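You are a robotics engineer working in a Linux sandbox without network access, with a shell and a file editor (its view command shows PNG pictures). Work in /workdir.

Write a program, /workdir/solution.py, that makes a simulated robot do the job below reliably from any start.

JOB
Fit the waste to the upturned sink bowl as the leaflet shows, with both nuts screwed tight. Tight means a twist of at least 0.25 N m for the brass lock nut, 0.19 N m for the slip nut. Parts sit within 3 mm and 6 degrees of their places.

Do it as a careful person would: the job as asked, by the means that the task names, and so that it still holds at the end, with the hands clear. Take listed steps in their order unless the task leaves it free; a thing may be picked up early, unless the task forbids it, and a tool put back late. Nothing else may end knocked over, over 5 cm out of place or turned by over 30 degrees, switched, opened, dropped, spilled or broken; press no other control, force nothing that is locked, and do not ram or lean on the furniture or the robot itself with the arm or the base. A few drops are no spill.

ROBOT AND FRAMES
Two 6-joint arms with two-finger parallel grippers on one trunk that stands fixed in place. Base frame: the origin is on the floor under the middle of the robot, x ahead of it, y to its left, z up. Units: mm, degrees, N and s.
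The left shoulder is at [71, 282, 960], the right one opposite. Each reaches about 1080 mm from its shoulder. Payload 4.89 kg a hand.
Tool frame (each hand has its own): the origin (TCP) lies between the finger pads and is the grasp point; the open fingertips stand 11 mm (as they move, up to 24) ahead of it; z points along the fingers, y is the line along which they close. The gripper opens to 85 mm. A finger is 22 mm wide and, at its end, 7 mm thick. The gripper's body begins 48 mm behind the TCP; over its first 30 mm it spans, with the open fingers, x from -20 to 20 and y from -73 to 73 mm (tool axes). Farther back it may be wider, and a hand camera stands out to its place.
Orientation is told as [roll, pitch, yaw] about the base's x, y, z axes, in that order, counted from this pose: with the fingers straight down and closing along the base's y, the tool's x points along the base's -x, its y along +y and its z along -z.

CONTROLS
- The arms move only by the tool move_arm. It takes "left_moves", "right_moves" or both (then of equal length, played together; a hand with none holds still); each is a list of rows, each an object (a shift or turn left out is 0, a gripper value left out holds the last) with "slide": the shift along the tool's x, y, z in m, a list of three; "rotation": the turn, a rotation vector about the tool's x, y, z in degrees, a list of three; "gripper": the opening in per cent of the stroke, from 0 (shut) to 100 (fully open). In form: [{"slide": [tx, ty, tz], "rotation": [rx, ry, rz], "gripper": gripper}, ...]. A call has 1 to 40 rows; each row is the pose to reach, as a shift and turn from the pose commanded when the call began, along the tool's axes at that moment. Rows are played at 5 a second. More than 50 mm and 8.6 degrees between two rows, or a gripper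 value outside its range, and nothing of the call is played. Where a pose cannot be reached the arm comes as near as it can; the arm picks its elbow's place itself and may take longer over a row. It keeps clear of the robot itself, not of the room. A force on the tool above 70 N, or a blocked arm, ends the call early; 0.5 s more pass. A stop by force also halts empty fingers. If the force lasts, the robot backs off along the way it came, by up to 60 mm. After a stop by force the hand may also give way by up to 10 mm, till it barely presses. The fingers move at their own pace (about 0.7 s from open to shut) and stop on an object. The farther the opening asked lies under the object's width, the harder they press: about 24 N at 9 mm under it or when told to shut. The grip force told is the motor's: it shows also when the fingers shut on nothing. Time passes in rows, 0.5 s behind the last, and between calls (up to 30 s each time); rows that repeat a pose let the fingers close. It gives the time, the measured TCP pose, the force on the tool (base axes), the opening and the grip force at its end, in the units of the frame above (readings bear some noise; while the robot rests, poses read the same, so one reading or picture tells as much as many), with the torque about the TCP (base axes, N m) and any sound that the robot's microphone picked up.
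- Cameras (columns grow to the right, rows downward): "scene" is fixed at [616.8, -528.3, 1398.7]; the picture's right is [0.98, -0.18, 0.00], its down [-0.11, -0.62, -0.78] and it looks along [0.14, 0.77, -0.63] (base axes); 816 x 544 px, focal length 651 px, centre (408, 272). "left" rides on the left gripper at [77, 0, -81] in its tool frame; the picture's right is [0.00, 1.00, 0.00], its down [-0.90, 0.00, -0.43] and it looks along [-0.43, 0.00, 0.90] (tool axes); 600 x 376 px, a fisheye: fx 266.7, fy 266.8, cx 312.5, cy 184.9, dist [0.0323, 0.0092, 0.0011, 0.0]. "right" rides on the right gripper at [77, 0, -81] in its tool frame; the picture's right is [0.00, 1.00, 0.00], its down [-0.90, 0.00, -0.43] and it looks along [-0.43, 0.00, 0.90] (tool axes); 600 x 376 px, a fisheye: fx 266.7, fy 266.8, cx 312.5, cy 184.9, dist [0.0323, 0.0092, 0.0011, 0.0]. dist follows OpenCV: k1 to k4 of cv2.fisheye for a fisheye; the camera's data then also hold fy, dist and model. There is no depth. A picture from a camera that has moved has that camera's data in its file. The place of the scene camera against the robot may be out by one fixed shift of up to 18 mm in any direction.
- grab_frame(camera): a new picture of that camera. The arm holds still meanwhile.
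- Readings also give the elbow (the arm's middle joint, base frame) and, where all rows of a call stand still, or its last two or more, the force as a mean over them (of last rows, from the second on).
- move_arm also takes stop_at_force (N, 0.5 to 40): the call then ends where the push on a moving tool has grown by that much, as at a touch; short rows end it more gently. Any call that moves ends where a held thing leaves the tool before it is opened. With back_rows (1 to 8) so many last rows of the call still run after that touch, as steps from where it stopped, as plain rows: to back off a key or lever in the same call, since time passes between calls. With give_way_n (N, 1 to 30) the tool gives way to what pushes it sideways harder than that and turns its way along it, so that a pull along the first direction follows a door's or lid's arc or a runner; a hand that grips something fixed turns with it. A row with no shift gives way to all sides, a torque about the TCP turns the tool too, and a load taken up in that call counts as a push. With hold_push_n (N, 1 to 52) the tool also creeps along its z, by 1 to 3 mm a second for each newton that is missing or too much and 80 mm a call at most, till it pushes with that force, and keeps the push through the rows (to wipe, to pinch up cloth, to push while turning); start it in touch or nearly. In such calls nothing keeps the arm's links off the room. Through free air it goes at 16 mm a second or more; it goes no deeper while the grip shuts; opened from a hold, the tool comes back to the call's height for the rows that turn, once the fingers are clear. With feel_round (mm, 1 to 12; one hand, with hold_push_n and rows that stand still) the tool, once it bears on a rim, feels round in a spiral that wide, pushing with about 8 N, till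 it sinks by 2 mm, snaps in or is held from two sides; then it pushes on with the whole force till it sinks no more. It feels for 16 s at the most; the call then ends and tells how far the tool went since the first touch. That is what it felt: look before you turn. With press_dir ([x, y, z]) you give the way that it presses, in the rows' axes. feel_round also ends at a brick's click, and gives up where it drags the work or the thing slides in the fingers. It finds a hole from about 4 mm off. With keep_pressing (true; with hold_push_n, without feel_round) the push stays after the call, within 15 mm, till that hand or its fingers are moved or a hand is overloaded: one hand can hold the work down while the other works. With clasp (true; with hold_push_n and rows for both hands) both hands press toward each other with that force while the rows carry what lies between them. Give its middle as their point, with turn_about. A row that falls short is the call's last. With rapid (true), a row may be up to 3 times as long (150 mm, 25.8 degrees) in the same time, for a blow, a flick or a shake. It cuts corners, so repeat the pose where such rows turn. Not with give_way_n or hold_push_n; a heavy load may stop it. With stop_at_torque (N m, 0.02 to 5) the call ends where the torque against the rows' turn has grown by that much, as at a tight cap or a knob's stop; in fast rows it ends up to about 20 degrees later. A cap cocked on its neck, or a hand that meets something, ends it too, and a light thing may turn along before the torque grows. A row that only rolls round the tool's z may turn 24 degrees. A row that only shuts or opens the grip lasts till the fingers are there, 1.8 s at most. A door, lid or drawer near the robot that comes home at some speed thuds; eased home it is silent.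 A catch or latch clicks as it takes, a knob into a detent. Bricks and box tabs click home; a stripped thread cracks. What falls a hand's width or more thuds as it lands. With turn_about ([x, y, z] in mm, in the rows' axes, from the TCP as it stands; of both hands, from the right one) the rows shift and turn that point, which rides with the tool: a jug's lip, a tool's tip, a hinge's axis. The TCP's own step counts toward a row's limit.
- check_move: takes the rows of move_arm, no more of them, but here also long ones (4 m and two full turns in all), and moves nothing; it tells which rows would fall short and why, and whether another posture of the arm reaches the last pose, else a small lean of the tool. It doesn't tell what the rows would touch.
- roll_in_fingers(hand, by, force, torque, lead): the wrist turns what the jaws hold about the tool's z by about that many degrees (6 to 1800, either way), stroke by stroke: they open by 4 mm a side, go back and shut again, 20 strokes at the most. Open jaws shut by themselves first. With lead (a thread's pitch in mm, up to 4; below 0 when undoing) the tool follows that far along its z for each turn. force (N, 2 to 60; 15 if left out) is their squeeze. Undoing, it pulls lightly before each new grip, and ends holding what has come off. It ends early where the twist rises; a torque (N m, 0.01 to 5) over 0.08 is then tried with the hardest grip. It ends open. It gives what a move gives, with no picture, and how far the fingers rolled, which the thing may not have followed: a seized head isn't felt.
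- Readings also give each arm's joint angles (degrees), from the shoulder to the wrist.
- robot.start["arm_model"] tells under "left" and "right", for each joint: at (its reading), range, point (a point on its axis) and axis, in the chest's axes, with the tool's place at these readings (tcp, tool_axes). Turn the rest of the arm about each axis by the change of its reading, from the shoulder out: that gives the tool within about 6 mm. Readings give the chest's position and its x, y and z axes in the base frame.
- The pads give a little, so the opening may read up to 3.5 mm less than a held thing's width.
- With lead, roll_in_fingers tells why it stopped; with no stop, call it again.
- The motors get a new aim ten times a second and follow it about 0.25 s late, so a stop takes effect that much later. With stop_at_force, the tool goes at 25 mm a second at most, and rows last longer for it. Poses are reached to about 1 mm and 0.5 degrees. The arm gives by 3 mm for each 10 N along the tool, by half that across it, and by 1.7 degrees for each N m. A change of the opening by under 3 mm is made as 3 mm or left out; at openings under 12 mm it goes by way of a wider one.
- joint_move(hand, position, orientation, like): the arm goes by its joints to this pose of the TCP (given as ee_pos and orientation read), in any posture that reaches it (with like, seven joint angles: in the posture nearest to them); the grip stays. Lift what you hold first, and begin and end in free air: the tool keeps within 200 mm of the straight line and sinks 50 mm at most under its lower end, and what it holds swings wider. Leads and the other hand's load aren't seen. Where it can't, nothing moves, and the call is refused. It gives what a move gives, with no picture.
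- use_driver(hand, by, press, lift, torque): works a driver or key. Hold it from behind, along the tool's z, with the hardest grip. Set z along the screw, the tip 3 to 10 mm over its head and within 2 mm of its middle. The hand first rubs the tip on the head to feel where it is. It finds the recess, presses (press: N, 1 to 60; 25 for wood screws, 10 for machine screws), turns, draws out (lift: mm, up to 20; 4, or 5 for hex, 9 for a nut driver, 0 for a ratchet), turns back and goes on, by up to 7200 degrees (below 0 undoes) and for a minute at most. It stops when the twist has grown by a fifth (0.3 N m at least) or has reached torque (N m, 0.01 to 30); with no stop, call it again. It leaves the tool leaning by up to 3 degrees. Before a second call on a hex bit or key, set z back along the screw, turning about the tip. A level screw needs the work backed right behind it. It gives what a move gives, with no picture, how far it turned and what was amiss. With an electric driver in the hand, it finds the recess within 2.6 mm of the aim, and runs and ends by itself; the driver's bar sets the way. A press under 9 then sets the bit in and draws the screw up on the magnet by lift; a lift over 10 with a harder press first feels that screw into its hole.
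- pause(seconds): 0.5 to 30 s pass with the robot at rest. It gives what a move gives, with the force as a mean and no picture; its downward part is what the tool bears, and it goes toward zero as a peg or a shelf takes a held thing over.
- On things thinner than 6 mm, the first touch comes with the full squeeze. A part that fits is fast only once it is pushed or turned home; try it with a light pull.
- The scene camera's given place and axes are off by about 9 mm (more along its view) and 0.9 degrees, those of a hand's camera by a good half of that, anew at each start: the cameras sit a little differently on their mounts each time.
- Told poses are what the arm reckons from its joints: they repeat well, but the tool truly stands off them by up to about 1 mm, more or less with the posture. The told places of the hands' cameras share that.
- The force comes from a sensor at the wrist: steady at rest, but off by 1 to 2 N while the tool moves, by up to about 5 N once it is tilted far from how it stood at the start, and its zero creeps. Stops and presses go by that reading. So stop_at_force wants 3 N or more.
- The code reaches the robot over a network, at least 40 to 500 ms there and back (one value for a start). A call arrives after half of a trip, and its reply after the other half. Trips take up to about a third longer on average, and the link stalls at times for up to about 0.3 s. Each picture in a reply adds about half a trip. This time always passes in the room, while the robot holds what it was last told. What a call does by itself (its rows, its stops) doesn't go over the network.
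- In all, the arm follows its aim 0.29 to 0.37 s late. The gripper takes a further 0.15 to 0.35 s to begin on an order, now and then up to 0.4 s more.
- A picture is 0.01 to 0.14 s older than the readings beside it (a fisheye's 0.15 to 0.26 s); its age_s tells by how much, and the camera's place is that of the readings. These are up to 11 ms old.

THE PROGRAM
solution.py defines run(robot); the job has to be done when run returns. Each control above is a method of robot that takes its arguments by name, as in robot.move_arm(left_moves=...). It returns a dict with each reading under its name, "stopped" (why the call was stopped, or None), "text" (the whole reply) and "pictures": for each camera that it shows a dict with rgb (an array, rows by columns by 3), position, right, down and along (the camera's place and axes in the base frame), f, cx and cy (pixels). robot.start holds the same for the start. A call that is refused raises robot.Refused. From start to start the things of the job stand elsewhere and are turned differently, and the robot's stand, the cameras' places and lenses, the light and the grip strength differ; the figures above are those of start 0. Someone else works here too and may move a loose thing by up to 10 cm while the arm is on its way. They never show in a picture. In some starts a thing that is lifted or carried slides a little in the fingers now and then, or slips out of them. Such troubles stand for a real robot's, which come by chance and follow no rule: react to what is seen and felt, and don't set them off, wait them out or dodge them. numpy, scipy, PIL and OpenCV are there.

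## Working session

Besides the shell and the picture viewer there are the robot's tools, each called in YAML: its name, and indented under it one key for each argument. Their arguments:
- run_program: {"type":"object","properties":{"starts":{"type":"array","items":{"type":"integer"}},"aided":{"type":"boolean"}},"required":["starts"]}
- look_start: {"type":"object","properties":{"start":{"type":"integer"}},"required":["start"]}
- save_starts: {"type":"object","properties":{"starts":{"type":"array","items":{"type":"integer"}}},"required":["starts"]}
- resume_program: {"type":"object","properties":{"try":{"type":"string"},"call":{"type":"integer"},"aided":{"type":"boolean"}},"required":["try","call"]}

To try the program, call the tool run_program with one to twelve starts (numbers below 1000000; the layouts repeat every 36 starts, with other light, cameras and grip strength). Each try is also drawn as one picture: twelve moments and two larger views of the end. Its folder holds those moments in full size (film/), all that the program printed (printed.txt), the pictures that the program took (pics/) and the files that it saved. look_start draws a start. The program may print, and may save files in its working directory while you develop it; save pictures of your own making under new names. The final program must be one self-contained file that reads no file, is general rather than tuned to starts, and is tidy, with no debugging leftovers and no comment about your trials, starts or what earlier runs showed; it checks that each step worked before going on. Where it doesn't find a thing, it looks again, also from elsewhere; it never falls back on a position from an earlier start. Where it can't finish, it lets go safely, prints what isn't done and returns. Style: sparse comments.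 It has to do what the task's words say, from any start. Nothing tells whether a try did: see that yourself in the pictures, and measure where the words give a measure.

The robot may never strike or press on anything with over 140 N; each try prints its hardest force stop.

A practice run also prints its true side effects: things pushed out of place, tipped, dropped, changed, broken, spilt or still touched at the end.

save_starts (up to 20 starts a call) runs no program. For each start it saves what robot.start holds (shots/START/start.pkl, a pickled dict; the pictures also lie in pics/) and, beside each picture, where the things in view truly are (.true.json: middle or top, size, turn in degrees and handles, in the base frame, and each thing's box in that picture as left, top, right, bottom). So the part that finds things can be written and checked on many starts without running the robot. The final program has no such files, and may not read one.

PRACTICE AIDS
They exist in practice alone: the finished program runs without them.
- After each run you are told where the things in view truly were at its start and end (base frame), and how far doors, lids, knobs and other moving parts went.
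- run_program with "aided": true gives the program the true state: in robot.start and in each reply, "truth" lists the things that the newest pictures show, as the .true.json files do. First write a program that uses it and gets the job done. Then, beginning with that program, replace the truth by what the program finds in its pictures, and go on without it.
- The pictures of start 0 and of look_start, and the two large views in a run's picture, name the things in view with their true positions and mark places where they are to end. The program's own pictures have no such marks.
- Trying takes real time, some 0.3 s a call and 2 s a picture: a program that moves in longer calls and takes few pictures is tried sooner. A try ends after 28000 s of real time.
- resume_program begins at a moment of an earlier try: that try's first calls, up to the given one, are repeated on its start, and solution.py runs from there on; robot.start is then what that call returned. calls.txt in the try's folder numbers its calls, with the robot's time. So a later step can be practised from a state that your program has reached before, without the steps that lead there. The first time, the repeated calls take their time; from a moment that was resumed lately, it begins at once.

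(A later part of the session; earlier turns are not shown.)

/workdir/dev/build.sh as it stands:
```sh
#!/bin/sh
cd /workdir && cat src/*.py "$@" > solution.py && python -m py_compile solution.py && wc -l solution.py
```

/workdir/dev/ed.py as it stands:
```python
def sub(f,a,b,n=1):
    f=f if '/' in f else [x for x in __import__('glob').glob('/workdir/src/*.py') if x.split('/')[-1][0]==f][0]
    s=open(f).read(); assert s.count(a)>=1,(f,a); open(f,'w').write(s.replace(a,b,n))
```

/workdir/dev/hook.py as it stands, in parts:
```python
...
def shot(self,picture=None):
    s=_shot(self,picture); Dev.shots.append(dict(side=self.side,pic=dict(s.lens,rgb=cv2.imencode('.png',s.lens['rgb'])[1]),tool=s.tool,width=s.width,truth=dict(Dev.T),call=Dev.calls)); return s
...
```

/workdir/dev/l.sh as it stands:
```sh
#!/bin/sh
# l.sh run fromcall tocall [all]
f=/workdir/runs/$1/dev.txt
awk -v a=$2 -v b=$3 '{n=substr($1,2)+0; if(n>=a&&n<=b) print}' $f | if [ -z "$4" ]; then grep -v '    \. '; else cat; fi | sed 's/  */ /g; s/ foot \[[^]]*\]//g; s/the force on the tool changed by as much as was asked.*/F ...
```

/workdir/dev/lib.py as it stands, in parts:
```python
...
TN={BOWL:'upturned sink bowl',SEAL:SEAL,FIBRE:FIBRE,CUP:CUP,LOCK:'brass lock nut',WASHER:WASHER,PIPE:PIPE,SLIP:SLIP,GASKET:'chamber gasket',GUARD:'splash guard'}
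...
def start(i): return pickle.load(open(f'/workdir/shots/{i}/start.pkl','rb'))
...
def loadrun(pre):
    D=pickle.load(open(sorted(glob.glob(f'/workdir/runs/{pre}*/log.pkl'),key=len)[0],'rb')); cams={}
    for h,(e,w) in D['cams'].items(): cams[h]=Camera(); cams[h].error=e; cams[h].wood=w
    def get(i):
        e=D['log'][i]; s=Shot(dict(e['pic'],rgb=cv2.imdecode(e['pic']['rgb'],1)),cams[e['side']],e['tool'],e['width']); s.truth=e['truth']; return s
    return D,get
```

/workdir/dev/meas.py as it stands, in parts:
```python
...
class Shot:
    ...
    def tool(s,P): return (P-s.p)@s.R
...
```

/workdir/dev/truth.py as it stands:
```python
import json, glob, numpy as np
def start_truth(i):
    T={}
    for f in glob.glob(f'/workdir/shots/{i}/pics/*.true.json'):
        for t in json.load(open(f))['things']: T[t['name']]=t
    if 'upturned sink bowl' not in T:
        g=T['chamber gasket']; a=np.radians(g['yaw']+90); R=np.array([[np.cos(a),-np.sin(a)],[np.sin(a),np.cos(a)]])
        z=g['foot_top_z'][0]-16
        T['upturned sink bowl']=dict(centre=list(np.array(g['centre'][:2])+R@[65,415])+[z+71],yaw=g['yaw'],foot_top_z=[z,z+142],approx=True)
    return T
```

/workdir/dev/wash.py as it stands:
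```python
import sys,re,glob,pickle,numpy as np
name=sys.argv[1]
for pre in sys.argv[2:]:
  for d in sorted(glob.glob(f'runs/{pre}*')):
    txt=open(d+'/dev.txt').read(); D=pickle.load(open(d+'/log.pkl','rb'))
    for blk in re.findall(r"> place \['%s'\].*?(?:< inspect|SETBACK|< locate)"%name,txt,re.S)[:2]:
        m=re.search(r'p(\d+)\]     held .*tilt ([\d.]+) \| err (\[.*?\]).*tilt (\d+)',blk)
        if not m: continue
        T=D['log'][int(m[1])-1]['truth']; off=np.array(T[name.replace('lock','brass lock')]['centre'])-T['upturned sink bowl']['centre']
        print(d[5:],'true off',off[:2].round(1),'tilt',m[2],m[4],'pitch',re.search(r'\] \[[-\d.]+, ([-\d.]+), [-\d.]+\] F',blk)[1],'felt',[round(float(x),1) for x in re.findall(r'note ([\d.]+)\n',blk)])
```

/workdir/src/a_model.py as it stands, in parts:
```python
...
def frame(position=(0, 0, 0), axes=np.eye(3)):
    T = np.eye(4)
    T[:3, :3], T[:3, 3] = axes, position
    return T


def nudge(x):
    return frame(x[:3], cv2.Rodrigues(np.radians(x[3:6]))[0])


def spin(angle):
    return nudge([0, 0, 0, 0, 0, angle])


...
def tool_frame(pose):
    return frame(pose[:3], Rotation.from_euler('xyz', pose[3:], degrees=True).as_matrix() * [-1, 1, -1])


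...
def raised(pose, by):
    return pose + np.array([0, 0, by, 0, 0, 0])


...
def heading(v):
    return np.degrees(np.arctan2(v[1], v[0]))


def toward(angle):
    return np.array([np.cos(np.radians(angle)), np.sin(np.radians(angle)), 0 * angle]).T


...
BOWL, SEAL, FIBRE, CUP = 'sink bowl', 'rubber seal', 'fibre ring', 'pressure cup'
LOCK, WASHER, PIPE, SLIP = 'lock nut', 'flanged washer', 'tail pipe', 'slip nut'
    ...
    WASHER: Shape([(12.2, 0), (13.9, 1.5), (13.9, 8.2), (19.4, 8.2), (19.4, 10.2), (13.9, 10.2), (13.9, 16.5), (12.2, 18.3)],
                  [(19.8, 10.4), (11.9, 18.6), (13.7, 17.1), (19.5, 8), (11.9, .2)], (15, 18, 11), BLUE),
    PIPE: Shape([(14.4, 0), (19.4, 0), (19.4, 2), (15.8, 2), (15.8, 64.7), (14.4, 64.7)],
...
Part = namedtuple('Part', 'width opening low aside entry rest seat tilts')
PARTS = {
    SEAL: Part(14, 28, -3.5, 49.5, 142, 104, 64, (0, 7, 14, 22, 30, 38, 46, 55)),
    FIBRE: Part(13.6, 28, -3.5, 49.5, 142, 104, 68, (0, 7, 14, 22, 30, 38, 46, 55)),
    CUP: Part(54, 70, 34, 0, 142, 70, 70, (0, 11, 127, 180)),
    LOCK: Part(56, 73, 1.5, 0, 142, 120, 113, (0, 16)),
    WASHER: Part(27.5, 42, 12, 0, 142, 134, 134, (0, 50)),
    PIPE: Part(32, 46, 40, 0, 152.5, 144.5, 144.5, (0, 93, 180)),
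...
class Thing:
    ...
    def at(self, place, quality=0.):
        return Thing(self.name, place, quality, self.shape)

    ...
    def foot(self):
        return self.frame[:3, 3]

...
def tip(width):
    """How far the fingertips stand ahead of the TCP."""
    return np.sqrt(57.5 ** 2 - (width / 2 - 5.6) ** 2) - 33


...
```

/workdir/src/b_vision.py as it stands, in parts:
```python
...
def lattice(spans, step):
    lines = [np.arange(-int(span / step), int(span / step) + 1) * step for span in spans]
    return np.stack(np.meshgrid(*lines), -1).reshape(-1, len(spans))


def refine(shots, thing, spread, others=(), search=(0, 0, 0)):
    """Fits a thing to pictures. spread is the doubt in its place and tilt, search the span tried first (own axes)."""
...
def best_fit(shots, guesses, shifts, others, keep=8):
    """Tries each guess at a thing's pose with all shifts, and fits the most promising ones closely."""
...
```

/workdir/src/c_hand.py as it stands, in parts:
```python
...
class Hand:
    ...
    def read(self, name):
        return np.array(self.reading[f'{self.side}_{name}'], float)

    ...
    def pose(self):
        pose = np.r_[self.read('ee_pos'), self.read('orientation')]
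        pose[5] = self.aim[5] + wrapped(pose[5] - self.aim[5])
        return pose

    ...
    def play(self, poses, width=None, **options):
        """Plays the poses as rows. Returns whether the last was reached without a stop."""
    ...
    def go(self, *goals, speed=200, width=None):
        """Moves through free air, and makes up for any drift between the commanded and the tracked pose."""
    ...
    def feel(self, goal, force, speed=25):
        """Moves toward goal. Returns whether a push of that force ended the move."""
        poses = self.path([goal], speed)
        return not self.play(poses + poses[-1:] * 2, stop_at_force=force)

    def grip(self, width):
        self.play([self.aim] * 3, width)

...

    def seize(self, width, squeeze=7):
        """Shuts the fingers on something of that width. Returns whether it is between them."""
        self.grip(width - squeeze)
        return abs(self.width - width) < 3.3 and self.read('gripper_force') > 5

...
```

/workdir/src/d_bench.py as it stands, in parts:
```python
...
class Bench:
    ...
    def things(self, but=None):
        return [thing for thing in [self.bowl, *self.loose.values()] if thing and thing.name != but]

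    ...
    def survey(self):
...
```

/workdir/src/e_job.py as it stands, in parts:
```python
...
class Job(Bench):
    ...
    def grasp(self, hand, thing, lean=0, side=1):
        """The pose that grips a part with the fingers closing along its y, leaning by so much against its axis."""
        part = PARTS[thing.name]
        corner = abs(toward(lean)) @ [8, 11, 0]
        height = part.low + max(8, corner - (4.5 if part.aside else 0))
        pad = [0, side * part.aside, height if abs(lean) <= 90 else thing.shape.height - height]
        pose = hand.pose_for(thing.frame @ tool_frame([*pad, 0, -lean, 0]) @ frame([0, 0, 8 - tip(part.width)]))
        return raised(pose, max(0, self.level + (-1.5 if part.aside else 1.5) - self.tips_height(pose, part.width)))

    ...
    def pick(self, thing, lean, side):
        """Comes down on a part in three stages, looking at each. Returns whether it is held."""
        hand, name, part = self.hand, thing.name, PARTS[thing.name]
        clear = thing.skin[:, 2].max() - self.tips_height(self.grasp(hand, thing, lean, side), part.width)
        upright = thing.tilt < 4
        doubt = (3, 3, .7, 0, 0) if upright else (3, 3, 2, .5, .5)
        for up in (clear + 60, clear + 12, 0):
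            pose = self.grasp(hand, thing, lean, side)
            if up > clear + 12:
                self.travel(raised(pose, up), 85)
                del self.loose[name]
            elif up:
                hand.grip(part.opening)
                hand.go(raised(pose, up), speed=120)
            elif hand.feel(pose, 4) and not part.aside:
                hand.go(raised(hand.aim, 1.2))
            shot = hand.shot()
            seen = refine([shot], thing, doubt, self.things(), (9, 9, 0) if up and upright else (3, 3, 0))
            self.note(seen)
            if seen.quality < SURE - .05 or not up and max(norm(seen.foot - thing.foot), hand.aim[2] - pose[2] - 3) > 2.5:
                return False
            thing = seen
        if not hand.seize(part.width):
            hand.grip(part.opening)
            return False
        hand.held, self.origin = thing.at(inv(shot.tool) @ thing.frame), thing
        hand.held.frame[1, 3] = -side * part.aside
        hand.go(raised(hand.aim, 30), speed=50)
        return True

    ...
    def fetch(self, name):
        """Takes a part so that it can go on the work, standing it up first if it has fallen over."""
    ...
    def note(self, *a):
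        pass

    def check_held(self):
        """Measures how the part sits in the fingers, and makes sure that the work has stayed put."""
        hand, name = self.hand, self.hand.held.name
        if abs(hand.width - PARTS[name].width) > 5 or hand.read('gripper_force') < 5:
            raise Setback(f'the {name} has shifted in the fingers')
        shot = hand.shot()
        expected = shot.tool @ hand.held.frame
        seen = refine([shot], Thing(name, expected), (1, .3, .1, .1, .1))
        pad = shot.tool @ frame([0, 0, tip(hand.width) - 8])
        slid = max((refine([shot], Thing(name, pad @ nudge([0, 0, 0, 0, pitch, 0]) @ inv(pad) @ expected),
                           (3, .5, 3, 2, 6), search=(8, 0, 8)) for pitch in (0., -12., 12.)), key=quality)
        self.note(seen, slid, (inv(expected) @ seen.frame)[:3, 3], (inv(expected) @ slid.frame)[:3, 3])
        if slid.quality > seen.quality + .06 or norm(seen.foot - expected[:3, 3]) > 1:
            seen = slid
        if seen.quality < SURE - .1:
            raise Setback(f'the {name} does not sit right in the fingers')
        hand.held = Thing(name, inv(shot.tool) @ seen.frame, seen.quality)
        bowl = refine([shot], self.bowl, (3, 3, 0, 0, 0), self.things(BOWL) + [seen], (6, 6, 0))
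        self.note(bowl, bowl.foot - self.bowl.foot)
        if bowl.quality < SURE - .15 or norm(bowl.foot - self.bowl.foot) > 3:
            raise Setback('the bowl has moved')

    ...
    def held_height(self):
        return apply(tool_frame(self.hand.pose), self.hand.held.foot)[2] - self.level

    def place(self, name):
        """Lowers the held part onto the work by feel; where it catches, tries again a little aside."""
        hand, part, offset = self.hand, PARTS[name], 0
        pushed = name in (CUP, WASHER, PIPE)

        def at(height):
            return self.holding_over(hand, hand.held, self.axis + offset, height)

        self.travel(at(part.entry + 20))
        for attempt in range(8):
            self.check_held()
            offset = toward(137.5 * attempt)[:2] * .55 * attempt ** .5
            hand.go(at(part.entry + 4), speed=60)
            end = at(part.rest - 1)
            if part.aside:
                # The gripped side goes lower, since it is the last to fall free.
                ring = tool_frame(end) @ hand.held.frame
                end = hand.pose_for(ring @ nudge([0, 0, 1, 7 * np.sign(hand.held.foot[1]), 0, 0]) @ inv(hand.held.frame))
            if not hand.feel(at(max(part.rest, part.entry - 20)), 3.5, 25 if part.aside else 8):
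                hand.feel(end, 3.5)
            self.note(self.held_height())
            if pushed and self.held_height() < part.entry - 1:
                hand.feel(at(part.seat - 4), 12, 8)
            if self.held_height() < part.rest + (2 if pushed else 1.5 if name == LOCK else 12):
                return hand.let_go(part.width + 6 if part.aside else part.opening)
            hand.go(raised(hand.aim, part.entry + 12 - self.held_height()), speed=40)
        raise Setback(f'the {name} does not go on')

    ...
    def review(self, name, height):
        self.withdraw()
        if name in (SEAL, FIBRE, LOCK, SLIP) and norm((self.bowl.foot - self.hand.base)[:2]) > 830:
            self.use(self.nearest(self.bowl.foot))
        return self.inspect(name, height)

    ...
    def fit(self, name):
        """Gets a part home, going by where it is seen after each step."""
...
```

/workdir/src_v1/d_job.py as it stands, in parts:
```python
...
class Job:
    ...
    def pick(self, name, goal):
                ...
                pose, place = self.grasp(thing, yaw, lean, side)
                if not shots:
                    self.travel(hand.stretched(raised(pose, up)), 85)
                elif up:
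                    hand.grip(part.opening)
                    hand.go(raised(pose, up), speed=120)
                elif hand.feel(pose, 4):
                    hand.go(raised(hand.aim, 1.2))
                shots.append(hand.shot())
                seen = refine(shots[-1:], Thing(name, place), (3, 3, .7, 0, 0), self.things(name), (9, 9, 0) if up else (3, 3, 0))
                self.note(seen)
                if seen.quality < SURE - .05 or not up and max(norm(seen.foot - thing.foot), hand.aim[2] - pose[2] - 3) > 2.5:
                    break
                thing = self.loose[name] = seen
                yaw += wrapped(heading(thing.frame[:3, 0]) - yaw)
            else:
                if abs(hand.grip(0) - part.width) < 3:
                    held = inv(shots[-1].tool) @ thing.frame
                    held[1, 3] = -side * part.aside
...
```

```bash
cd /workdir && python - <<'E'
exec(open('dev/ed.py').read())
sub('a','[(19.8, 10.4), (11.9, 18.6), (13.7, 17.1), (19.5, 8), (11.9, .2)]','[(20.1, 8.8), (11.9, 18), (14, 17.5), (11.9, .2)]')
sub('c','''    def grip(self, width):''','''    def feel_round(self, force):
        """Pushes straight down on a rim, feeling round for the hole."""
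        self.play([self.aim] * 2, hold_push_n=force, feel_round=3.5, press_dir=(-tool_frame(self.aim)[2, :3]).tolist())
        self.aim = self.pose

    def grip(self, width):''')
sub('e','''            shot = hand.shot()
            seen = refine([shot], thing, doubt, self.things(), (9, 9, 0) if up and upright else (3, 3, 0))
''','''            shots.append(hand.shot())
            seen = refine(shots[-1:], thing, doubt, self.things(), (9, 9, 0) if up and upright else (3, 3, 0))
''')
sub('e','''            thing = seen
''','''            shots = shots[-1:] if norm(seen.foot - thing.foot) > 1.5 else shots
            thing = refine(shots, seen.at(frame([0, 0, thing.foot[2] - seen.foot[2]]) @ seen.frame), doubt, self.things())
''')
sub('e','''        upright = thing.tilt < 4
        doubt = (3, 3, .7, 0, 0)''','''        upright, shots = thing.tilt < 4, []
        doubt = (3, 3, .5, 0, 0)''')
sub('e','thing.at(inv(shot.tool) @ thing.frame), thing','thing.at(inv(shots[-1].tool) @ thing.frame), thing')
sub('e','seen.quality + .06','seen.quality + .08')
sub('e','''            if pushed and self.held_height() < part.entry - 1:
''','''            if name in (WASHER, PIPE) and abs(self.held_height() - part.entry - 1) < 2.5:
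                hand.feel_round(10)
                self.note(self.held_height(), hand.reading['text'][-400:])
            if pushed and self.held_height() < part.entry - 1.5:
''')
E
cat > dev/x3.py <<'E'
# washer, pipe and slip nut with a deliberate aiming error
import random
_aim=Job.aim_at_work
def aim(self,last=None):
    _aim(self,last); self.axis=self.axis+X.off*toward(X.rng.uniform(0,360))[:2]
Job.aim_at_work=aim
class X: off=2.
def run(robot):
    X.rng=random.Random(str(robot.start['pictures']['scene']['position']))
    job=Job(robot); job.survey()
    for name in (WASHER,PIPE): job.fit(name)
    job.fetch(SLIP); job.place(SLIP); job.review(SLIP,140)
E
dev/build.sh dev/x3.py dev/hook.py; W=200 dev/l.sh 023_start45 24 50 | head -16;  W=200 dev/l.sh 023_start11 0 600 | grep "SETB\|identify \|pick False\|press_ring\|inspect rub" | cut -c1-150
```

```text
1392 solution.py
[25 78s p13] note rubber seal q0.90 tilt 0.0 | err [-0.1 -0.5 -0.1] true z 761 tilt 0 yaw -95;
[27 82s p13] < pick True
[27 82s p13] > place ['rubber seal']
[29 88s p14] note rubber seal q0.15 tilt 0.2 | err [ 2. 1.7 15.4] true z 874 tilt 16 yaw -108; rubber seal q0.35 tilt 12.0 | err [-0.2 2.8 13.5] true z 874 tilt 16 yaw -108; [-0.14 -0.11 0. ] [-2.18 -
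[29 88s p14] < check_held SETBACK the rubber seal does not sit right in the fingers
[29 88s p14] < place SETBACK the rubber seal does not sit right in the fingers
[29 88s p14] > set_down ['rubber seal']
[38 109s p16] < locate_bowl sink bowl q0.87 tilt 0.0 | err [ 0.2 -0.4 -0.6] true z 745 tilt 0 yaw -85
[38 109s p16] < choose_grasp left pose [655. 263. 782. 0. 0. -10.] lean 0 stop None 0.3s
[42 117s p18] < locate_bowl sink bowl q0.89 tilt 0.0 | err [ 0.3 -0.4 -0.7] true z 745 tilt 0 yaw -85
[42 117s p18] > pick ['rubber seal']
[44 121s p19] note rubber seal q0.51 tilt 0.0 | err [-1.4 -1. 3.1] true z 743 tilt 13 yaw -94;
[47 125s p20] note rubber seal q0.38 tilt 0.0 | err [-1.4 -1.2 3.5] true z 743 tilt 13 yaw -94;
[47 125s p20] < pick False
[49 129s p20] > find ['rubber seal']
[38 102s p16] < inspect rubber seal q0.71 tilt 14.1 | err [ 0.4 0.5 -0.4] true z 805 tilt 14 yaw -109 3s
[38 102s p16] > press_ring ['rubber seal']
[47 122s p18] < inspect rubber seal q0.75 tilt 7.8 | err [0.6 0.4 0.1] true z 811 tilt 8 yaw -110 3s
[47 122s p18] > press_ring ['rubber seal']
[56 143s p20] < inspect rubber seal q0.78 tilt 3.9 | err [ 0.3 -0.3 0.4] true z 815 tilt 4 yaw -110 3s
[56 143s p20] > press_ring ['rubber seal']
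[79 216s p22] < inspect rubber seal q0.94 tilt 1.3 | err [1.2 0.4 0.5] true z 804 tilt 2 yaw -110 3s
[219 545s p49] < pick False
[227 559s p52] > identify ['flanged washer']
[231 568s p54] < identify flanged washer q0.89 tilt 0.4 | err [-0.1 -0.6 0.1] true z 741 tilt 0 yaw -86 1s
[240 584s p57] < pick False
[248 597s p60] > identify ['flanged washer']
[252 606s p62] < identify flanged washer q0.89 tilt 0.7 | err [-0.2 0.2 0.2] true z 741 tilt 0 yaw -100 1s
[261 623s p65] < pick False
[268 635s p68] > identify ['flanged washer']
[272 645s p70] < identify flanged washer q0.90 tilt 0.7 | err [-0.3 -0.2 0.2] true z 741 tilt 0 yaw -103 1s
[282 662s p73] < pick SETBACK the part slipped out of the fingers
[293 680s p78] > identify ['flanged washer']
[297 690s p80] < identify flanged washer q0.87 tilt 0.7 | err [-0. -0.5 0.1] true z 741 tilt 0 yaw -104 1s
[344 762s p93] < place SETBACK the flanged washer does not go on
```

run_program:
  starts: [48,44,33]
  aided: true

```text
start 48: the program ran to its end; ended at 232 s after 107 calls; force stops 0; side effects: none; picture: runs/024_start48/film.png
truly, at the start (base frame, mm): rubber seal middle [754.0, 30.0, 763.0], turned -98.0 degrees; fibre ring middle [896.0, 9.0, 762.0], turned -98.0 degrees; pressure cup middle [834.0, -456.0, 767.0], turned 2.0 degrees; flanged washer middle [660.0, -172.0, 755.0], turned -148.0 degrees; tail pipe middle [734.0, -461.0, 778.0], turned -101.0 degrees; brass lock nut middle [726.0, -360.0, 750.0], turned 98.0 degrees; slip nut middle [636.0, -443.0, 754.0], turned 170.0 degrees; chamber gasket middle [669.0, -599.0, 763.0], turned -101.0 degrees; upturned sink bowl middle [810.0, -203.0, 816.0], turned -101.0 degrees; ring board middle [825.0, 19.0, 753.0], turned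 -98.0 degrees; gasket board middle [743.0, -612.0, 753.0], turned -101.0 degrees
truly, at the end (base frame, mm): rubber seal middle [754.0, 30.0, 763.0], turned -98.0 degrees; fibre ring middle [896.0, 9.0, 762.0], turned -98.0 degrees; pressure cup middle [834.0, -456.0, 767.0], turned 2.0 degrees; flanged washer middle [810.0, -203.0, 889.0], turned -145.0 degrees; tail pipe middle [810.0, -202.0, 922.0], turned -44.0 degrees; brass lock nut middle [726.0, -360.0, 750.0], turned 98.0 degrees; slip nut middle [810.0, -203.0, 894.0], turned -171.0 degrees; upturned sink bowl middle [810.0, -203.0, 816.0], turned -101.0 degrees; sink waste leaflet middle [1054.0, -249.0, 878.0], turned -101.0 degrees; ring board middle [825.0, 19.0, 753.0], turned -98.0 degrees

start 44: the program ran to its end; ended at 288 s after 129 calls; force stops 0; side effects: ws slip is still touched; picture: runs/024_start44/film.png
truly, at the start (base frame, mm): rubber seal middle [750.0, 242.0, 757.0], turned -91.0 degrees; fibre ring middle [894.0, 238.0, 756.0], turned -91.0 degrees; pressure cup middle [914.0, -196.0, 761.0], turned -82.0 degrees; flanged washer middle [961.0, -306.0, 748.0], turned -5.0 degrees; tail pipe middle [674.0, -49.0, 772.0], turned -53.0 degrees; brass lock nut middle [769.0, -177.0, 744.0], turned -83.0 degrees; slip nut middle [680.0, -177.0, 748.0], turned 2.0 degrees; chamber gasket middle [780.0, -404.0, 757.0], turned -88.0 degrees; gasket board middle [855.0, -402.0, 747.0], turned -88.0 degrees; splash guard middle [935.0, -399.0, 766.0], turned -88.0 degrees; ring board middle [822.0, 240.0, 747.0], turned -91.0 degrees; knurled hub nut middle [727.0, -641.0, 750.0], turned -88.0 degrees; grind ring middle [936.0, -544.0, 756.0], turned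 -88.0 degrees; steel turntable middle [824.0, -638.0, 749.0], turned -88.0 degrees; upturned sink bowl middle [832.0, 13.0, 810.0], turned -88.0 degrees
truly, at the end (base frame, mm): rubber seal middle [750.0, 242.0, 757.0], turned -91.0 degrees; fibre ring middle [894.0, 238.0, 756.0], turned -91.0 degrees; pressure cup middle [914.0, -196.0, 761.0], turned -82.0 degrees; flanged washer middle [832.0, 13.0, 882.0], turned 13.0 degrees; tail pipe middle [832.0, 14.0, 916.0], turned -41.0 degrees; brass lock nut middle [769.0, -177.0, 744.0], turned -83.0 degrees; slip nut middle [832.0, 14.0, 969.0], turned 32.0 degrees; upturned sink bowl middle [832.0, 13.0, 810.0], turned -88.0 degrees; sink waste leaflet middle [1080.0, 20.0, 872.0], turned -88.0 degrees; ring board middle [822.0, 240.0, 747.0], turned -91.0 degrees
CRASH Setback('the slip nut does not go on')

start 33: the program ran to its end; ended at 217 s after 100 calls; force stops 0; side effects: none; picture: runs/024_start33/film.png
truly, at the start (base frame, mm): rubber seal middle [782.0, 314.0, 753.0], turned -69.0 degrees; fibre ring middle [917.0, 365.0, 752.0], turned -69.0 degrees; pressure cup middle [994.0, -106.0, 756.0], turned -92.0 degrees; flanged washer middle [875.0, -84.0, 744.0], turned -63.0 degrees; tail pipe middle [856.0, -165.0, 767.0], turned 107.0 degrees; brass lock nut middle [795.0, -65.0, 740.0], turned -75.0 degrees; slip nut middle [781.0, -171.0, 743.0], turned 96.0 degrees; chamber gasket middle [875.0, -295.0, 753.0], turned -83.0 degrees; ring board middle [850.0, 339.0, 743.0], turned -69.0 degrees; upturned sink bowl middle [888.0, 125.0, 806.0], turned -83.0 degrees; gasket board middle [949.0, -285.0, 743.0], turned -83.0 degrees; knurled hub nut middle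 [844.0, -535.0, 746.0], turned -83.0 degrees
truly, at the end (base frame, mm): rubber seal middle [782.0, 314.0, 753.0], turned -69.0 degrees; fibre ring middle [917.0, 365.0, 752.0], turned -69.0 degrees; pressure cup middle [994.0, -106.0, 756.0], turned -92.0 degrees; tail pipe middle [888.0, 127.0, 912.0], turned 128.0 degrees; brass lock nut middle [795.0, -65.0, 740.0], turned -75.0 degrees; slip nut middle [888.0, 126.0, 883.0], turned 127.0 degrees; upturned sink bowl middle [888.0, 126.0, 806.0], turned -83.0 degrees; sink waste leaflet middle [1135.0, 156.0, 868.0], turned -83.0 degrees; ring board middle [850.0, 339.0, 743.0], turned -69.0 degrees
```

```bash
cd /workdir && for n in 'flanged washer' 'tail pipe' 'slip nut'; do python dev/wash.py "$n" 024; done; grep -h -B2 -A4 feel_round runs/024_start44/dev.txt | sed 's/  */ /g' | cut -c1-210 | head -12; grep -h -A1 feel_round runs/024*/dev.txt | grep note | cut -c1-40; echo; W=180 dev/l.sh 023_start11 215 219 all; W=180 dev/l.sh 023_start45 26 28 all
```

```text
024_start33 true off [-1.  3.] tilt 0.1 0 pitch -12.1 felt [140.6]
024_start44 true off [-2.  1.] tilt 0.2 1 pitch -12.0 felt [140.9]
024_start48 true off [-2.  0.] tilt 1.4 2 pitch -0.2 felt [136.0]
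024_start33 true off [0. 2.] tilt 0.2 0 pitch -18.0 felt [144.4]
024_start44 true off [0. 2.] tilt 0.1 0 pitch 0.1 felt [145.0]
024_start48 true off [-3. -1.] tilt 0.2 0 pitch -0.3 felt [145.6]
024_start33 true off [1. 1.] tilt 0.1 0 pitch -5.5 felt [196.3, 196.2, 196.1, 196.0, 144.7]
024_start44 true off [1. 3.] tilt 0.1 0 pitch -3.3 felt [195.6, 195.6, 195.6, 195.6, 195.0, 195.7, 195.6, 194.9]
024_start48 true off [-3.  1.] tilt 0.3 0 pitch 0.7 felt [196.0, 195.7, 143.5]
[48 129s p21] . r 10 {'stop_at_force': 3.5} [828.0, 12.2, 918.0] [-0.3, -12.0, 29.5] F [0.2, -1.0, 0.7] T [0.02, -0.02, 0.02] w 28.0 g 34.6 stopped in row 7 (right hand): the force on the tool changed by as muc
[48 129s p21] note 140.9024939678036
[49 131s p21] . r 2 {'hold_push_n': 10, 'feel_round': 3.5, 'press_dir': [0.20550882714495877, 0.0027981945965762575, 0.9786512617232472]} [828.5, 12.0, 910.7] [-0.7, -12.1, 29.6] F [-0.04, -1.63, 6.08] T [0.01,
[49 131s p21] note 133.60960828064879 -9.1]
right_elbow: [377.1, -295.9, 1214.9]
right joints allow a turn about the tool's z of: [180.0, -160.0]
the right tool went since the first touch: [-0.2, 0.5, -6.0]
[32 89s p14]     note 133.84087768743052
[49 131s p21]     note 133.6096082806487

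[215 539s p48] note flanged washer q0.83 tilt 0.0 | err [-1.2 -0.1 1.2] true z 741 tilt 0 yaw -86;
[216 541s p48] . r 6 {'stop_at_force': 4} [967.5, -142.6, 780.4] [-0.3, -12.2, 20.2] F [0.04, 0.46, 0.54] T [-0.09, -0.05, 0.01] w 42.5 g 0.0 
[217 541s p49] note flanged washer q0.85 tilt 0.0 | err [-1.5 0.2 1.1] true z 741 tilt 0 yaw -86;
[218 543s p49] . r 3 [967.3, -143.3, 783.4] [-0.1, -12.1, 20.1] F [0.07, 0.51, 3.53] T [-0.08, 0.02, 0.01] w 20.5 g 0.1 stopped in row 2 (right hand): the held thing left the tool;
[219 545s p49] . r 3 [967.3, -143.3, 783.4] [-0.1, -12.2, 20.1] F [0.38, 0.34, 0.89] T [-0.08, 0.04, 0.01] w 42.5 g 0.1 
[219 545s p49] < pick False
[26 81s p13] . l 3 [655.3, 263.2, 780.8] [0.1, 0.2, -10.2] F [0.22, -0.09, 0.14] T [0.02, 0.04, 0.02] w 13.9 g 33.6 
[27 82s p13] . l 5 [655.1, 263.3, 811.3] [0.1, 0.2, -10.2] F [-0.3, -0.4, -0.29] T [0.07, -0.01, 0.01] w 14.4 g 34.0 
[27 82s p13] < pick True
[27 82s p13] > place ['rubber seal']
[28 88s p13] . l 25 [756.7, 47.9, 926.6] [-0.1, 0.1, -24.7] F [0.05, -0.49, -0.29] T [0.09, 0.02, 0.02] w 14.4 g 33.9 
```

```bash
cd /workdir && for r in 023_start11 023_start33 024_start44 024_start33 023_start45 023_start43; do echo $r; grep -B3 -A2 "note flanged.*;$" runs/$r/dev.txt | grep -A3 "stop_at_force': 4" | grep -v "^--\|pick" | sed 's/  */ /g; s/ foot [^|]*|//; s/T \[[^]]*\]//; s/{.*}//; s/true z.*//; s/^\[[^]]*\]//; s/\[[-0-9.]*, [-0-9.]*, \([0-9][0-9][0-9]\.[0-9]\)\]/\1/' | cut -c1-90 | paste - - - - | cut -c1-250; done
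```

```text
023_start11
 . r 6  780.4 [-0.3, -12.2, 20.2] F [0.04, 0.46, 0.54]  w 42.5 g 0.0 	 note flanged washer q0.85 err [-1.5 0.2 1.1] 	 . r 3 783.4 [-0.1, -12.1, 20.1] F [0.07, 0.51, 3.53]  w 20.5 g 0.1 stopped in row 2 (righ	 . r 3 783.4 [-0.1, -12.2, 20.1] F [0.38, 
 . r 6  779.1 [-0.2, -12.4, 25.0] F [-0.34, 0.3, 0.58]  w 41.8 g 0.0 	 note flanged washer q0.81 err [-1.3 -0.5 0.8] 	 . r 3 780.8 [0.0, -12.3, 24.9] F [-0.84, 0.23, 3.72]  w 20.9 g 0.1 stopped in row 2 (righ	 . r 3 779.6 [0.0, -12.2, 25.0] F [0.62, 
 . r 6  778.9 [-0.1, -12.8, 65.1] F [0.2, -0.28, 0.23]  w 42.1 g 0.0 	 note flanged washer q0.77 err [-0.7 0.5 -0.2] 	 . r 3 783.9 [-0.4, -12.8, 65.1] F [-0.47, -0.7, 3.28]  w 19.1 g 5.0 	 . r 3 785.0 [-0.4, -12.8, 65.1] F [-0.34, 0.32, -0.62]  w 42.
 . r 6  778.8 [-0.4, -15.5, 67.3] F [-0.23, 0.34, -0.52]  w 42.5 g 0.1 	 note flanged washer q0.78 err [-0.6 -0.6 0.4] 	 . r 3 780.6 [-0.4, -15.6, 67.3] F [-0.57, 0.04, 2.14]  w 26.6 g 17.5 	 . r 5 802.7 [-0.4, -15.5, 67.3] F [-0.1, 0.1, -0.7]  w 18.
 . r 6  779.6 [-0.7, -18.1, 77.3] F [-0.7, -0.13, -0.28]  w 42.5 g 0.1 	 note flanged washer q0.81 err [-0.3 -1.6 0.9] 	 . r 3 779.7 [-0.7, -18.1, 77.3] F [-0.75, -0.24, -0.24]  w 26.6 g 22.3 	 . r 5 809.1 [-0.7, -18.1, 77.3] F [-0.52, 0.27, -1.18]  
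 . r 6  778.7 [-0.5, -18.3, 77.1] F [-0.52, 0.04, -0.52]  w 41.8 g 0.1 	 note flanged washer q0.82 err [ 0.2 -0.6 0.8] 	 . r 3 778.8 [-0.5, -18.3, 77.1] F [-0.54, 0.12, -0.51]  w 27.4 g 22.6 	 . r 5 808.5 [-0.5, -18.2, 77.1] F [-0.76, 0.28, -0.92]  w
023_start33
 . l 6  773.9 [0.0, -11.9, -30.2] F [-0.13, -0.08, 0.08]  w 42.0 g 0.1 	 note flanged washer q0.84 err [-1.8 -0.3 1.1] 	 . l 3 773.9 [0.0, -11.9, -30.1] F [-0.14, -0.04, 0.21]  w 26.9 g 39.5 	 . l 5 804.1 [0.0, -11.9, -30.1] F [0.15, -0.01, -0.3]  w 
024_start44
 . r 6  777.0 [-1.0, -11.2, 12.7] F [-0.02, -0.15, 0.51]  w 42.3 g 0.0 	 note flanged washer q0.77 err [0.2 0.1 0.5] 	 . r 3 777.1 [-1.0, -11.2, 12.7] F [0.02, -0.14, 0.64]  w 28.0 g 34.0 	 . r 5 806.6 [-1.0, -11.2, 12.7] F [0.1, -0.24, -0.26]  w 28.
024_start33
 . l 6  772.7 [-0.1, -12.0, -29.9] F [0.22, 0.14, 0.07]  w 42.0 g 0.0 	 note flanged washer q0.74 err [-0.9 -0.8 0. ] 	 . l 3 772.8 [-0.1, -12.0, -29.9] F [0.2, 0.21, 0.23]  w 27.3 g 39.6 	 . l 5 802.3 [-0.1, -12.0, -29.9] F [0.1, 0.14, -0.46]  w 27.
023_start45
 . r 6  783.6 [0.1, -6.1, 20.1] F [0.26, 0.15, 0.03]  w 42.4 g 0.2 	 note flanged washer q0.83 err [-0.8 -0.8 1.3] 	 . r 3 788.0 [-0.1, -6.2, 20.1] F [-0.22, 0.46, 3.77]  w 17.2 g 0.5 	 . r 3 788.3 [-0.2, -6.2, 20.1] F [-0.08, -0.03, 0.13]  w 42.0 g 
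 . r 6  782.6 [-0.2, -6.4, 12.5] F [0.3, 0.16, 0.06]  w 42.0 g 0.1 	 note flanged washer q0.80 err [-0.9 -0.4 1.4] 	 . r 3 782.7 [-0.2, -6.4, 12.5] F [0.15, 0.15, 0.07]  w 27.1 g 29.7 	 . r 5 812.8 [-0.2, -6.4, 12.5] F [-0.08, 0.12, -0.08]  w 27.1 g 
023_start43
 . r 6  769.9 [0.1, 0.0, 30.0] F [0.09, 0.48, -0.3]  w 42.0 g 0.1 	 note flanged washer q0.87 err [-0.9 -0.2 1.1] 	 . r 3 770.3 [0.1, 0.1, 30.0] F [0.27, 0.44, -0.45]  w 27.5 g 38.9 	 . r 5 800.5 [0.1, 0.4, 30.0] F [-0.22, 0.46, -1.22]  w 27.5 g 39.1
```

```bash
cd /workdir && python - <<'E'
exec(open('dev/ed.py').read())
sub('a','WASHER: Part(27.5, 42, 12,','WASHER: Part(27.8, 34, 7.5,')
sub('c','squeeze=7):','squeeze):')
sub('e','if not hand.seize(part.width):','if not hand.seize(part.width, 6 if name == SEAL else 4):')
sub('e','''        pad = [0, side * part.aside, height if abs(lean) <= 90 else thing.shape.height - height]
''','''        # The washer's spigot is short, so it is taken near the pads' lower corner, and they come down on its flange.
        ahead = np.clip(lean / 3, -3.5, 3.5) if thing.name == WASHER else 0
        pad = [ahead, side * part.aside, height if abs(lean) <= 90 else thing.shape.height - height]
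''')
sub('e','''            elif hand.feel(pose, 4) and not part.aside:
                hand.go(raised(hand.aim, 1.2))
''','''            elif hand.feel(pose, 4, 12 if name == WASHER else 25) and not part.aside:
                hand.go(raised(hand.aim, tip(part.width) - tip(part.opening)))
''')
sub('e','hand.aim[2] - pose[2] - 3) > 2.5','hand.aim[2] - pose[2] - 4) > 2.5')
sub('e','* .55 * attempt ** .5','* 1.1 * attempt ** .5')
sub('e',"self.note(self.held_height(), hand.reading['text'][-400:])","self.note('round', self.held_height())")
sub('e','''        slid = max((refine([shot], Thing(name, pad @ nudge([0, 0, 0, 0, pitch, 0]) @ inv(pad) @ expected),
                           (3, .5, 3, 2, 6), search=(8, 0, 8)) for pitch in (0., -12., 12.)), key=quality)
''','''        swings = lattice([24 if PARTS[name].aside else 0, 24, 0], 8.)
        slid = best_fit([shot], [Thing(name, pad @ nudge([0, 0, 0, *swing]) @ inv(pad) @ expected) for swing in swings],
                        lattice([10, 0, 10], 1.5) @ pad[:3, :3].T, ())
''')
E
cat > dev/t18.py <<'E'
# check_held offline on all recorded holds
exec(open('/workdir/dev/lib.py').read())
import re,time
R={}
for pre in sys.argv[1:]:
 for f in sorted(glob.glob(f'runs/{pre}*/dev.txt')):
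    run=f.split('/')[1]; txt=open(f).read(); D,get=loadrun(run)
    for m in re.finditer(r"note (\w+ \w+) q[\d.]+ foot \[([^\]]*)\] tilt 0.0[^\n]*\n(?:[^\n]* \. [^\n]*\n){2}[^\n]*p(\d+)\] < pick True\n[^\n]*> place[^\n]*\n(?:[^\n]* \. [^\n]*\n)*[^\n]*p(\d+)\]     note",txt):
        name,p=m[1],int(m[3]); a,shot=get(p-1),get(p)
        t=Thing(name,frame(np.array(m[2].split(),float))@spin(heading(a.tool[:3,1])-90)); held=inv(a.tool)@t.frame; held[1,3]=np.sign(held[1,3])*PARTS[name].aside
        expected=shot.tool@held; seen=refine([shot],Thing(name,expected),(1,.3,.1,.1,.1)); pad=shot.tool@frame([0,0,tip(shot.width)-8]); t0=time.time()
        swings=lattice([24 if PARTS[name].aside else 0,24,0],8.)
        slid=best_fit([shot],[Thing(name,pad@nudge([0,0,0,*s])@inv(pad)@expected) for s in swings],lattice([10,0,10],1.5)@pad[:3,:3].T,())
        u=shot.truth[TN[name]]; R.setdefault(name,[]).append([slid.quality-seen.quality,norm(slid.middle-u['centre']),norm(seen.middle-u['centre']),time.time()-t0])
        if slid.quality>seen.quality+.06 or norm(seen.middle-u['centre'])>2.3: print(run,name,np.round([seen.quality,slid.quality],2),seen.middle-u['centre'],slid.middle-u['centre'],round(slid.tilt,1),u['tilt'])
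for n,v in R.items(): print(n,len(v),np.median(v,0),np.max(v,0))
E
python dev/t18.py 022 023
```

```text
022_start2 fibre ring [0.74 0.82] [ 0.98  0.73 -0.97] [0.58 0.9  0.17] 2.5 3
022_start2 tail pipe [0.33 0.67] [-1.24  1.8   5.68] [-0.33  1.01  0.46] 0.6 0
023_start11 rubber seal [0.27 0.84] [0.97 0.99 5.93] [0.5  0.22 0.76] 6.2 6
023_start11 tail pipe [0.44 0.8 ] [-0.57 -0.31  4.11] [0.18 0.14 0.41] 0.1 0
023_start45 rubber seal [0.14 0.9 ] [ 2.11  1.78 15.45] [ 0.2  -0.37  0.27] 16.7 16
023_start46 flanged washer [0.8  0.78] [-1.52  1.02  1.55] [-0.83  1.19  0.4 ] 0.6 0
rubber seal 9 [0.01 0.94 1.21 0.37] [ 0.76  1.38 15.69  0.38]
fibre ring 9 [0.01 1.09 1.15 0.37] [0.08 1.83 1.73 0.38]
pressure cup 9 [-0.    0.77  0.81  0.24] [0.02 1.47 1.44 0.26]
lock nut 7 [0.   1.13 1.1  0.68] [0.01 1.54 1.69 0.71]
flanged washer 13 [-0.01  1.51  1.4   0.13] [0.01 3.06 2.4  0.14]
tail pipe 9 [0.03 1.28 1.36 0.15] [0.36 1.88 6.08 0.16]
slip nut 9 [0.01 0.94 1.26 0.35] [0.06 1.47 2.16 0.36]
```

```bash
cd /workdir && dev/build.sh dev/hook.py
```

```text
1383 solution.py
```

run_program:
  starts: [11,45,48,51,52,56,61,67]
  aided: true

```text
start 11: the program ran to its end; ended at 942 s after 383 calls; force stops 0; side effects: none; picture: runs/025_start11/film.png
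truly, at the start (base frame, mm): rubber seal middle [621.0, 314.0, 759.0], turned -77.0 degrees; fibre ring middle [762.0, 347.0, 758.0], turned -77.0 degrees; pressure cup middle [840.0, -105.0, 762.0], turned -82.0 degrees; flanged washer middle [971.0, -142.0, 750.0], turned -86.0 degrees; tail pipe middle [593.0, 37.0, 773.0], turned -21.0 degrees; brass lock nut middle [687.0, -96.0, 746.0], turned 60.0 degrees; slip nut middle [742.0, -197.0, 749.0], turned -48.0 degrees; chamber gasket middle [756.0, -315.0, 759.0], turned -81.0 degrees; ring board middle [692.0, 330.0, 749.0], turned -77.0 degrees; upturned sink bowl middle [753.0, 105.0, 812.0], turned -81.0 degrees; gasket board middle [830.0, -303.0, 749.0], turned -81.0 degrees
truly, at the end (base frame, mm): rubber seal middle [756.0, 105.0, 807.0], turned -113.0 degrees; fibre ring middle [756.0, 106.0, 810.0], turned -115.0 degrees; pressure cup middle [756.0, 105.0, 832.0], turned -61.0 degrees; tail pipe middle [756.0, 105.0, 918.0], turned -1.0 degrees; brass lock nut middle [756.0, 105.0, 858.0], turned 39.0 degrees; slip nut middle [756.0, 105.0, 883.0], turned -28.0 degrees
Trying again: the part slipped out of the fingers.

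start 45: the program ran to its end; ended at 1112 s after 462 calls; force stops 0; side effects: none; picture: runs/025_start45/film.png
truly, at the start (base frame, mm): rubber seal middle [664.0, 312.0, 763.0], turned -95.0 degrees; fibre ring middle [808.0, 299.0, 762.0], turned -95.0 degrees; pressure cup middle [838.0, -95.0, 766.0], turned -83.0 degrees; flanged washer middle [960.0, -173.0, 754.0], turned 68.0 degrees; tail pipe middle [784.0, -197.0, 777.0], turned -15.0 degrees; brass lock nut middle [707.0, -84.0, 750.0], turned -69.0 degrees; slip nut middle [707.0, -186.0, 753.0], turned -3.0 degrees; chamber gasket middle [752.0, -326.0, 763.0], turned -85.0 degrees; ring board middle [736.0, 305.0, 753.0], turned -95.0 degrees; gasket board middle [827.0, -319.0, 753.0], turned -85.0 degrees; upturned sink bowl middle [778.0, 93.0, 816.0], turned -85.0 degrees; splash guard middle [907.0, -312.0, 772.0], turned -85.0 degrees; knurled hub nut middle [715.0, -566.0, 756.0], turned -85.0 degrees; grind ring middle [917.0, -456.0, 762.0], turned -85.0 degrees; steel turntable middle [811.0, -557.0, 754.0], turned -85.0 degrees
truly, at the end (base frame, mm): rubber seal middle [780.0, 93.0, 811.0], turned -113.0 degrees; fibre ring middle [778.0, 93.0, 813.0], turned -116.0 degrees; pressure cup middle [780.0, 93.0, 836.0], turned -72.0 degrees; tail pipe middle [778.0, 93.0, 922.0], turned -33.0 degrees; brass lock nut middle [779.0, 93.0, 862.0], turned -143.0 degrees; slip nut middle [779.0, 93.0, 886.0], turned 3.0 degrees
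Trying again: the part slipped out of the fingers.
Trying again: the part slipped out of the fingers.
Trying again: the part slipped out of the fingers.
Trying again: no hand can get at the pressure cup.
Trying again: the part slipped out of the fingers.

start 48: the program ran to its end; ended at 738 s after 301 calls; force stops 0; side effects: none; picture: runs/025_start48/film.png
truly, at the start (base frame, mm): rubber seal middle [754.0, 30.0, 763.0], turned -98.0 degrees; fibre ring middle [896.0, 9.0, 762.0], turned -98.0 degrees; pressure cup middle [834.0, -456.0, 767.0], turned 2.0 degrees; flanged washer middle [660.0, -172.0, 755.0], turned -148.0 degrees; tail pipe middle [734.0, -461.0, 778.0], turned -101.0 degrees; brass lock nut middle [726.0, -360.0, 750.0], turned 98.0 degrees; slip nut middle [636.0, -443.0, 754.0], turned 170.0 degrees; chamber gasket middle [669.0, -599.0, 763.0], turned -101.0 degrees; upturned sink bowl middle [810.0, -203.0, 816.0], turned -101.0 degrees; ring board middle [825.0, 19.0, 753.0], turned -98.0 degrees; gasket board middle [743.0, -612.0, 753.0], turned -101.0 degrees
truly, at the end (base frame, mm): rubber seal middle [812.0, -203.0, 811.0], turned -84.0 degrees; fibre ring middle [810.0, -203.0, 814.0], turned -65.0 degrees; pressure cup middle [811.0, -202.0, 837.0], turned 16.0 degrees; flanged washer middle [811.0, -204.0, 889.0], turned -168.0 degrees; tail pipe middle [810.0, -203.0, 922.0], turned -126.0 degrees; brass lock nut middle [811.0, -203.0, 863.0], turned 77.0 degrees; slip nut middle [811.0, -203.0, 887.0], turned 149.0 degrees

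start 51: the program ran to its end; ended at 788 s after 307 calls; force stops 0; side effects: none; picture: runs/025_start51/film.png
truly, at the start (base frame, mm): rubber seal middle [827.0, 59.0, 755.0], turned -102.0 degrees; fibre ring middle [968.0, 30.0, 754.0], turned -102.0 degrees; pressure cup middle [908.0, -415.0, 758.0], turned -105.0 degrees; flanged washer middle [815.0, -395.0, 746.0], turned 77.0 degrees; tail pipe middle [723.0, -307.0, 769.0], turned 30.0 degrees; brass lock nut middle [812.0, -326.0, 742.0], turned -102.0 degrees; slip nut middle [738.0, -450.0, 745.0], turned -166.0 degrees; chamber gasket middle [727.0, -570.0, 755.0], turned -102.0 degrees; gasket board middle [801.0, -585.0, 745.0], turned -102.0 degrees; ring board middle [897.0, 45.0, 745.0], turned -102.0 degrees; knurled hub nut middle [619.0, -787.0, 748.0], turned -102.0 degrees
truly, at the end (base frame, mm): rubber seal middle [880.0, -174.0, 803.0], turned -95.0 degrees; fibre ring middle [880.0, -175.0, 806.0], turned -97.0 degrees; pressure cup middle [880.0, -174.0, 828.0], turned -98.0 degrees; flanged washer middle [880.0, -174.0, 880.0], turned 99.0 degrees; tail pipe middle [880.0, -174.0, 914.0], turned 43.0 degrees; brass lock nut middle [880.0, -175.0, 855.0], turned -151.0 degrees; slip nut middle [880.0, -175.0, 879.0], turned 159.0 degrees

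start 52: the program ran to its end; ended at 765 s after 314 calls; force stops 0; side effects: none; picture: runs/025_start52/film.png
truly, at the start (base frame, mm): rubber seal middle [429.0, 91.0, 752.0], turned -32.0 degrees; fibre ring middle [505.0, 214.0, 751.0], turned -32.0 degrees; pressure cup middle [895.0, -13.0, 755.0], turned -40.0 degrees; flanged washer middle [789.0, -59.0, 743.0], turned -32.0 degrees; tail pipe middle [600.0, -97.0, 766.0], turned 25.0 degrees; brass lock nut middle [746.0, -126.0, 739.0], turned -62.0 degrees; slip nut middle [816.0, -200.0, 742.0], turned -92.0 degrees; ring board middle [467.0, 152.0, 742.0], turned -32.0 degrees; upturned sink bowl middle [659.0, 54.0, 805.0], turned -32.0 degrees; sink waste leaflet middle [788.0, 260.0, 867.0], turned -32.0 degrees
truly, at the end (base frame, mm): rubber seal middle [661.0, 56.0, 800.0], turned -50.0 degrees; fibre ring middle [661.0, 56.0, 803.0], turned -115.0 degrees; pressure cup middle [661.0, 57.0, 825.0], turned -35.0 degrees; flanged washer middle [661.0, 56.0, 877.0], turned -23.0 degrees; tail pipe middle [661.0, 56.0, 911.0], turned 34.0 degrees; brass lock nut middle [661.0, 56.0, 852.0], turned -81.0 degrees; slip nut middle [661.0, 56.0, 876.0], turned -79.0 degrees

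start 56: the program ran to its end; ended at 917 s after 384 calls; force stops 0; side effects: none; picture: runs/025_start56/film.png
truly, at the start (base frame, mm): rubber seal middle [766.0, 193.0, 766.0], turned -87.0 degrees; fibre ring middle [910.0, 201.0, 765.0], turned -87.0 degrees; pressure cup middle [960.0, -269.0, 770.0], turned -78.0 degrees; flanged washer middle [970.0, -163.0, 758.0], turned -77.0 degrees; tail pipe middle [840.0, -290.0, 781.0], turned -19.0 degrees; brass lock nut middle [751.0, -183.0, 753.0], turned 29.0 degrees; slip nut middle [762.0, -302.0, 757.0], turned -77.0 degrees; chamber gasket middle [828.0, -426.0, 766.0], turned -87.0 degrees; ring board middle [838.0, 197.0, 756.0], turned -87.0 degrees; upturned sink bowl middle [875.0, -9.0, 819.0], turned -87.0 degrees; knurled hub nut middle [779.0, -664.0, 759.0], turned -87.0 degrees; gasket board middle [903.0, -423.0, 756.0], turned -87.0 degrees
truly, at the end (base frame, mm): rubber seal middle [875.0, -9.0, 814.0], turned -75.0 degrees; fibre ring middle [875.0, -9.0, 817.0], turned -83.0 degrees; pressure cup middle [875.0, -9.0, 840.0], turned -65.0 degrees; flanged washer middle [874.0, -9.0, 892.0], turned -67.0 degrees; tail pipe middle [875.0, -9.0, 925.0], turned -3.0 degrees; brass lock nut middle [875.0, -9.0, 866.0], turned 46.0 degrees; slip nut middle [875.0, -9.0, 890.0], turned -56.0 degrees

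start 61: the program ran to its end; ended at 972 s after 409 calls; force stops 0; side effects: none; picture: runs/025_start61/film.png
truly, at the start (base frame, mm): rubber seal middle [749.0, 214.0, 752.0], turned -85.0 degrees; fibre ring middle [892.0, 226.0, 751.0], turned -85.0 degrees; pressure cup middle [961.0, -248.0, 755.0], turned -89.0 degrees; flanged washer middle [972.0, -140.0, 743.0], turned 88.0 degrees; tail pipe middle [824.0, -297.0, 766.0], turned 15.0 degrees; brass lock nut middle [745.0, -192.0, 739.0], turned -94.0 degrees; slip nut middle [743.0, -305.0, 742.0], turned 117.0 degrees
truly, at the end (base frame, mm): rubber seal middle [864.0, -1.0, 800.0], turned -96.0 degrees; fibre ring middle [863.0, 0.0, 803.0], turned -135.0 degrees; pressure cup middle [864.0, 0.0, 825.0], turned 69.0 degrees; flanged washer middle [864.0, 0.0, 877.0], turned 94.0 degrees; tail pipe middle [864.0, 0.0, 911.0], turned 32.0 degrees; brass lock nut middle [864.0, 0.0, 852.0], turned -90.0 degrees; slip nut middle [864.0, 0.0, 876.0], turned 153.0 degrees
Trying again: the part slipped out of the fingers.

start 67: the program ran to its end; ended at 851 s after 316 calls; force stops 0; side effects: none; picture: runs/025_start67/film.png
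truly, at the start (base frame, mm): rubber seal middle [807.0, 50.0, 754.0], turned -93.0 degrees; fibre ring middle [950.0, 41.0, 753.0], turned -93.0 degrees; pressure cup middle [904.0, -398.0, 758.0], turned -90.0 degrees; flanged washer middle [783.0, -438.0, 746.0], turned -143.0 degrees; tail pipe middle [716.0, -169.0, 769.0], turned 131.0 degrees; brass lock nut middle [751.0, -302.0, 741.0], turned -102.0 degrees; slip nut middle [705.0, -408.0, 745.0], turned -96.0 degrees; chamber gasket middle [738.0, -551.0, 754.0], turned -100.0 degrees; ring board middle [879.0, 46.0, 744.0], turned -93.0 degrees; knurled hub nut middle [637.0, -771.0, 747.0], turned -100.0 degrees; gasket board middle [812.0, -564.0, 744.0], turned -100.0 degrees; upturned sink bowl middle [875.0, -153.0, 807.0], turned -100.0 degrees
truly, at the end (base frame, mm): rubber seal middle [877.0, -153.0, 802.0], turned -74.0 degrees; fibre ring middle [876.0, -152.0, 805.0], turned -78.0 degrees; pressure cup middle [877.0, -152.0, 828.0], turned -74.0 degrees; flanged washer middle [876.0, -152.0, 880.0], turned -125.0 degrees; tail pipe middle [877.0, -153.0, 913.0], turned 156.0 degrees; brass lock nut middle [876.0, -153.0, 854.0], turned -104.0 degrees; slip nut middle [876.0, -153.0, 878.0], turned -21.0 degrees
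```

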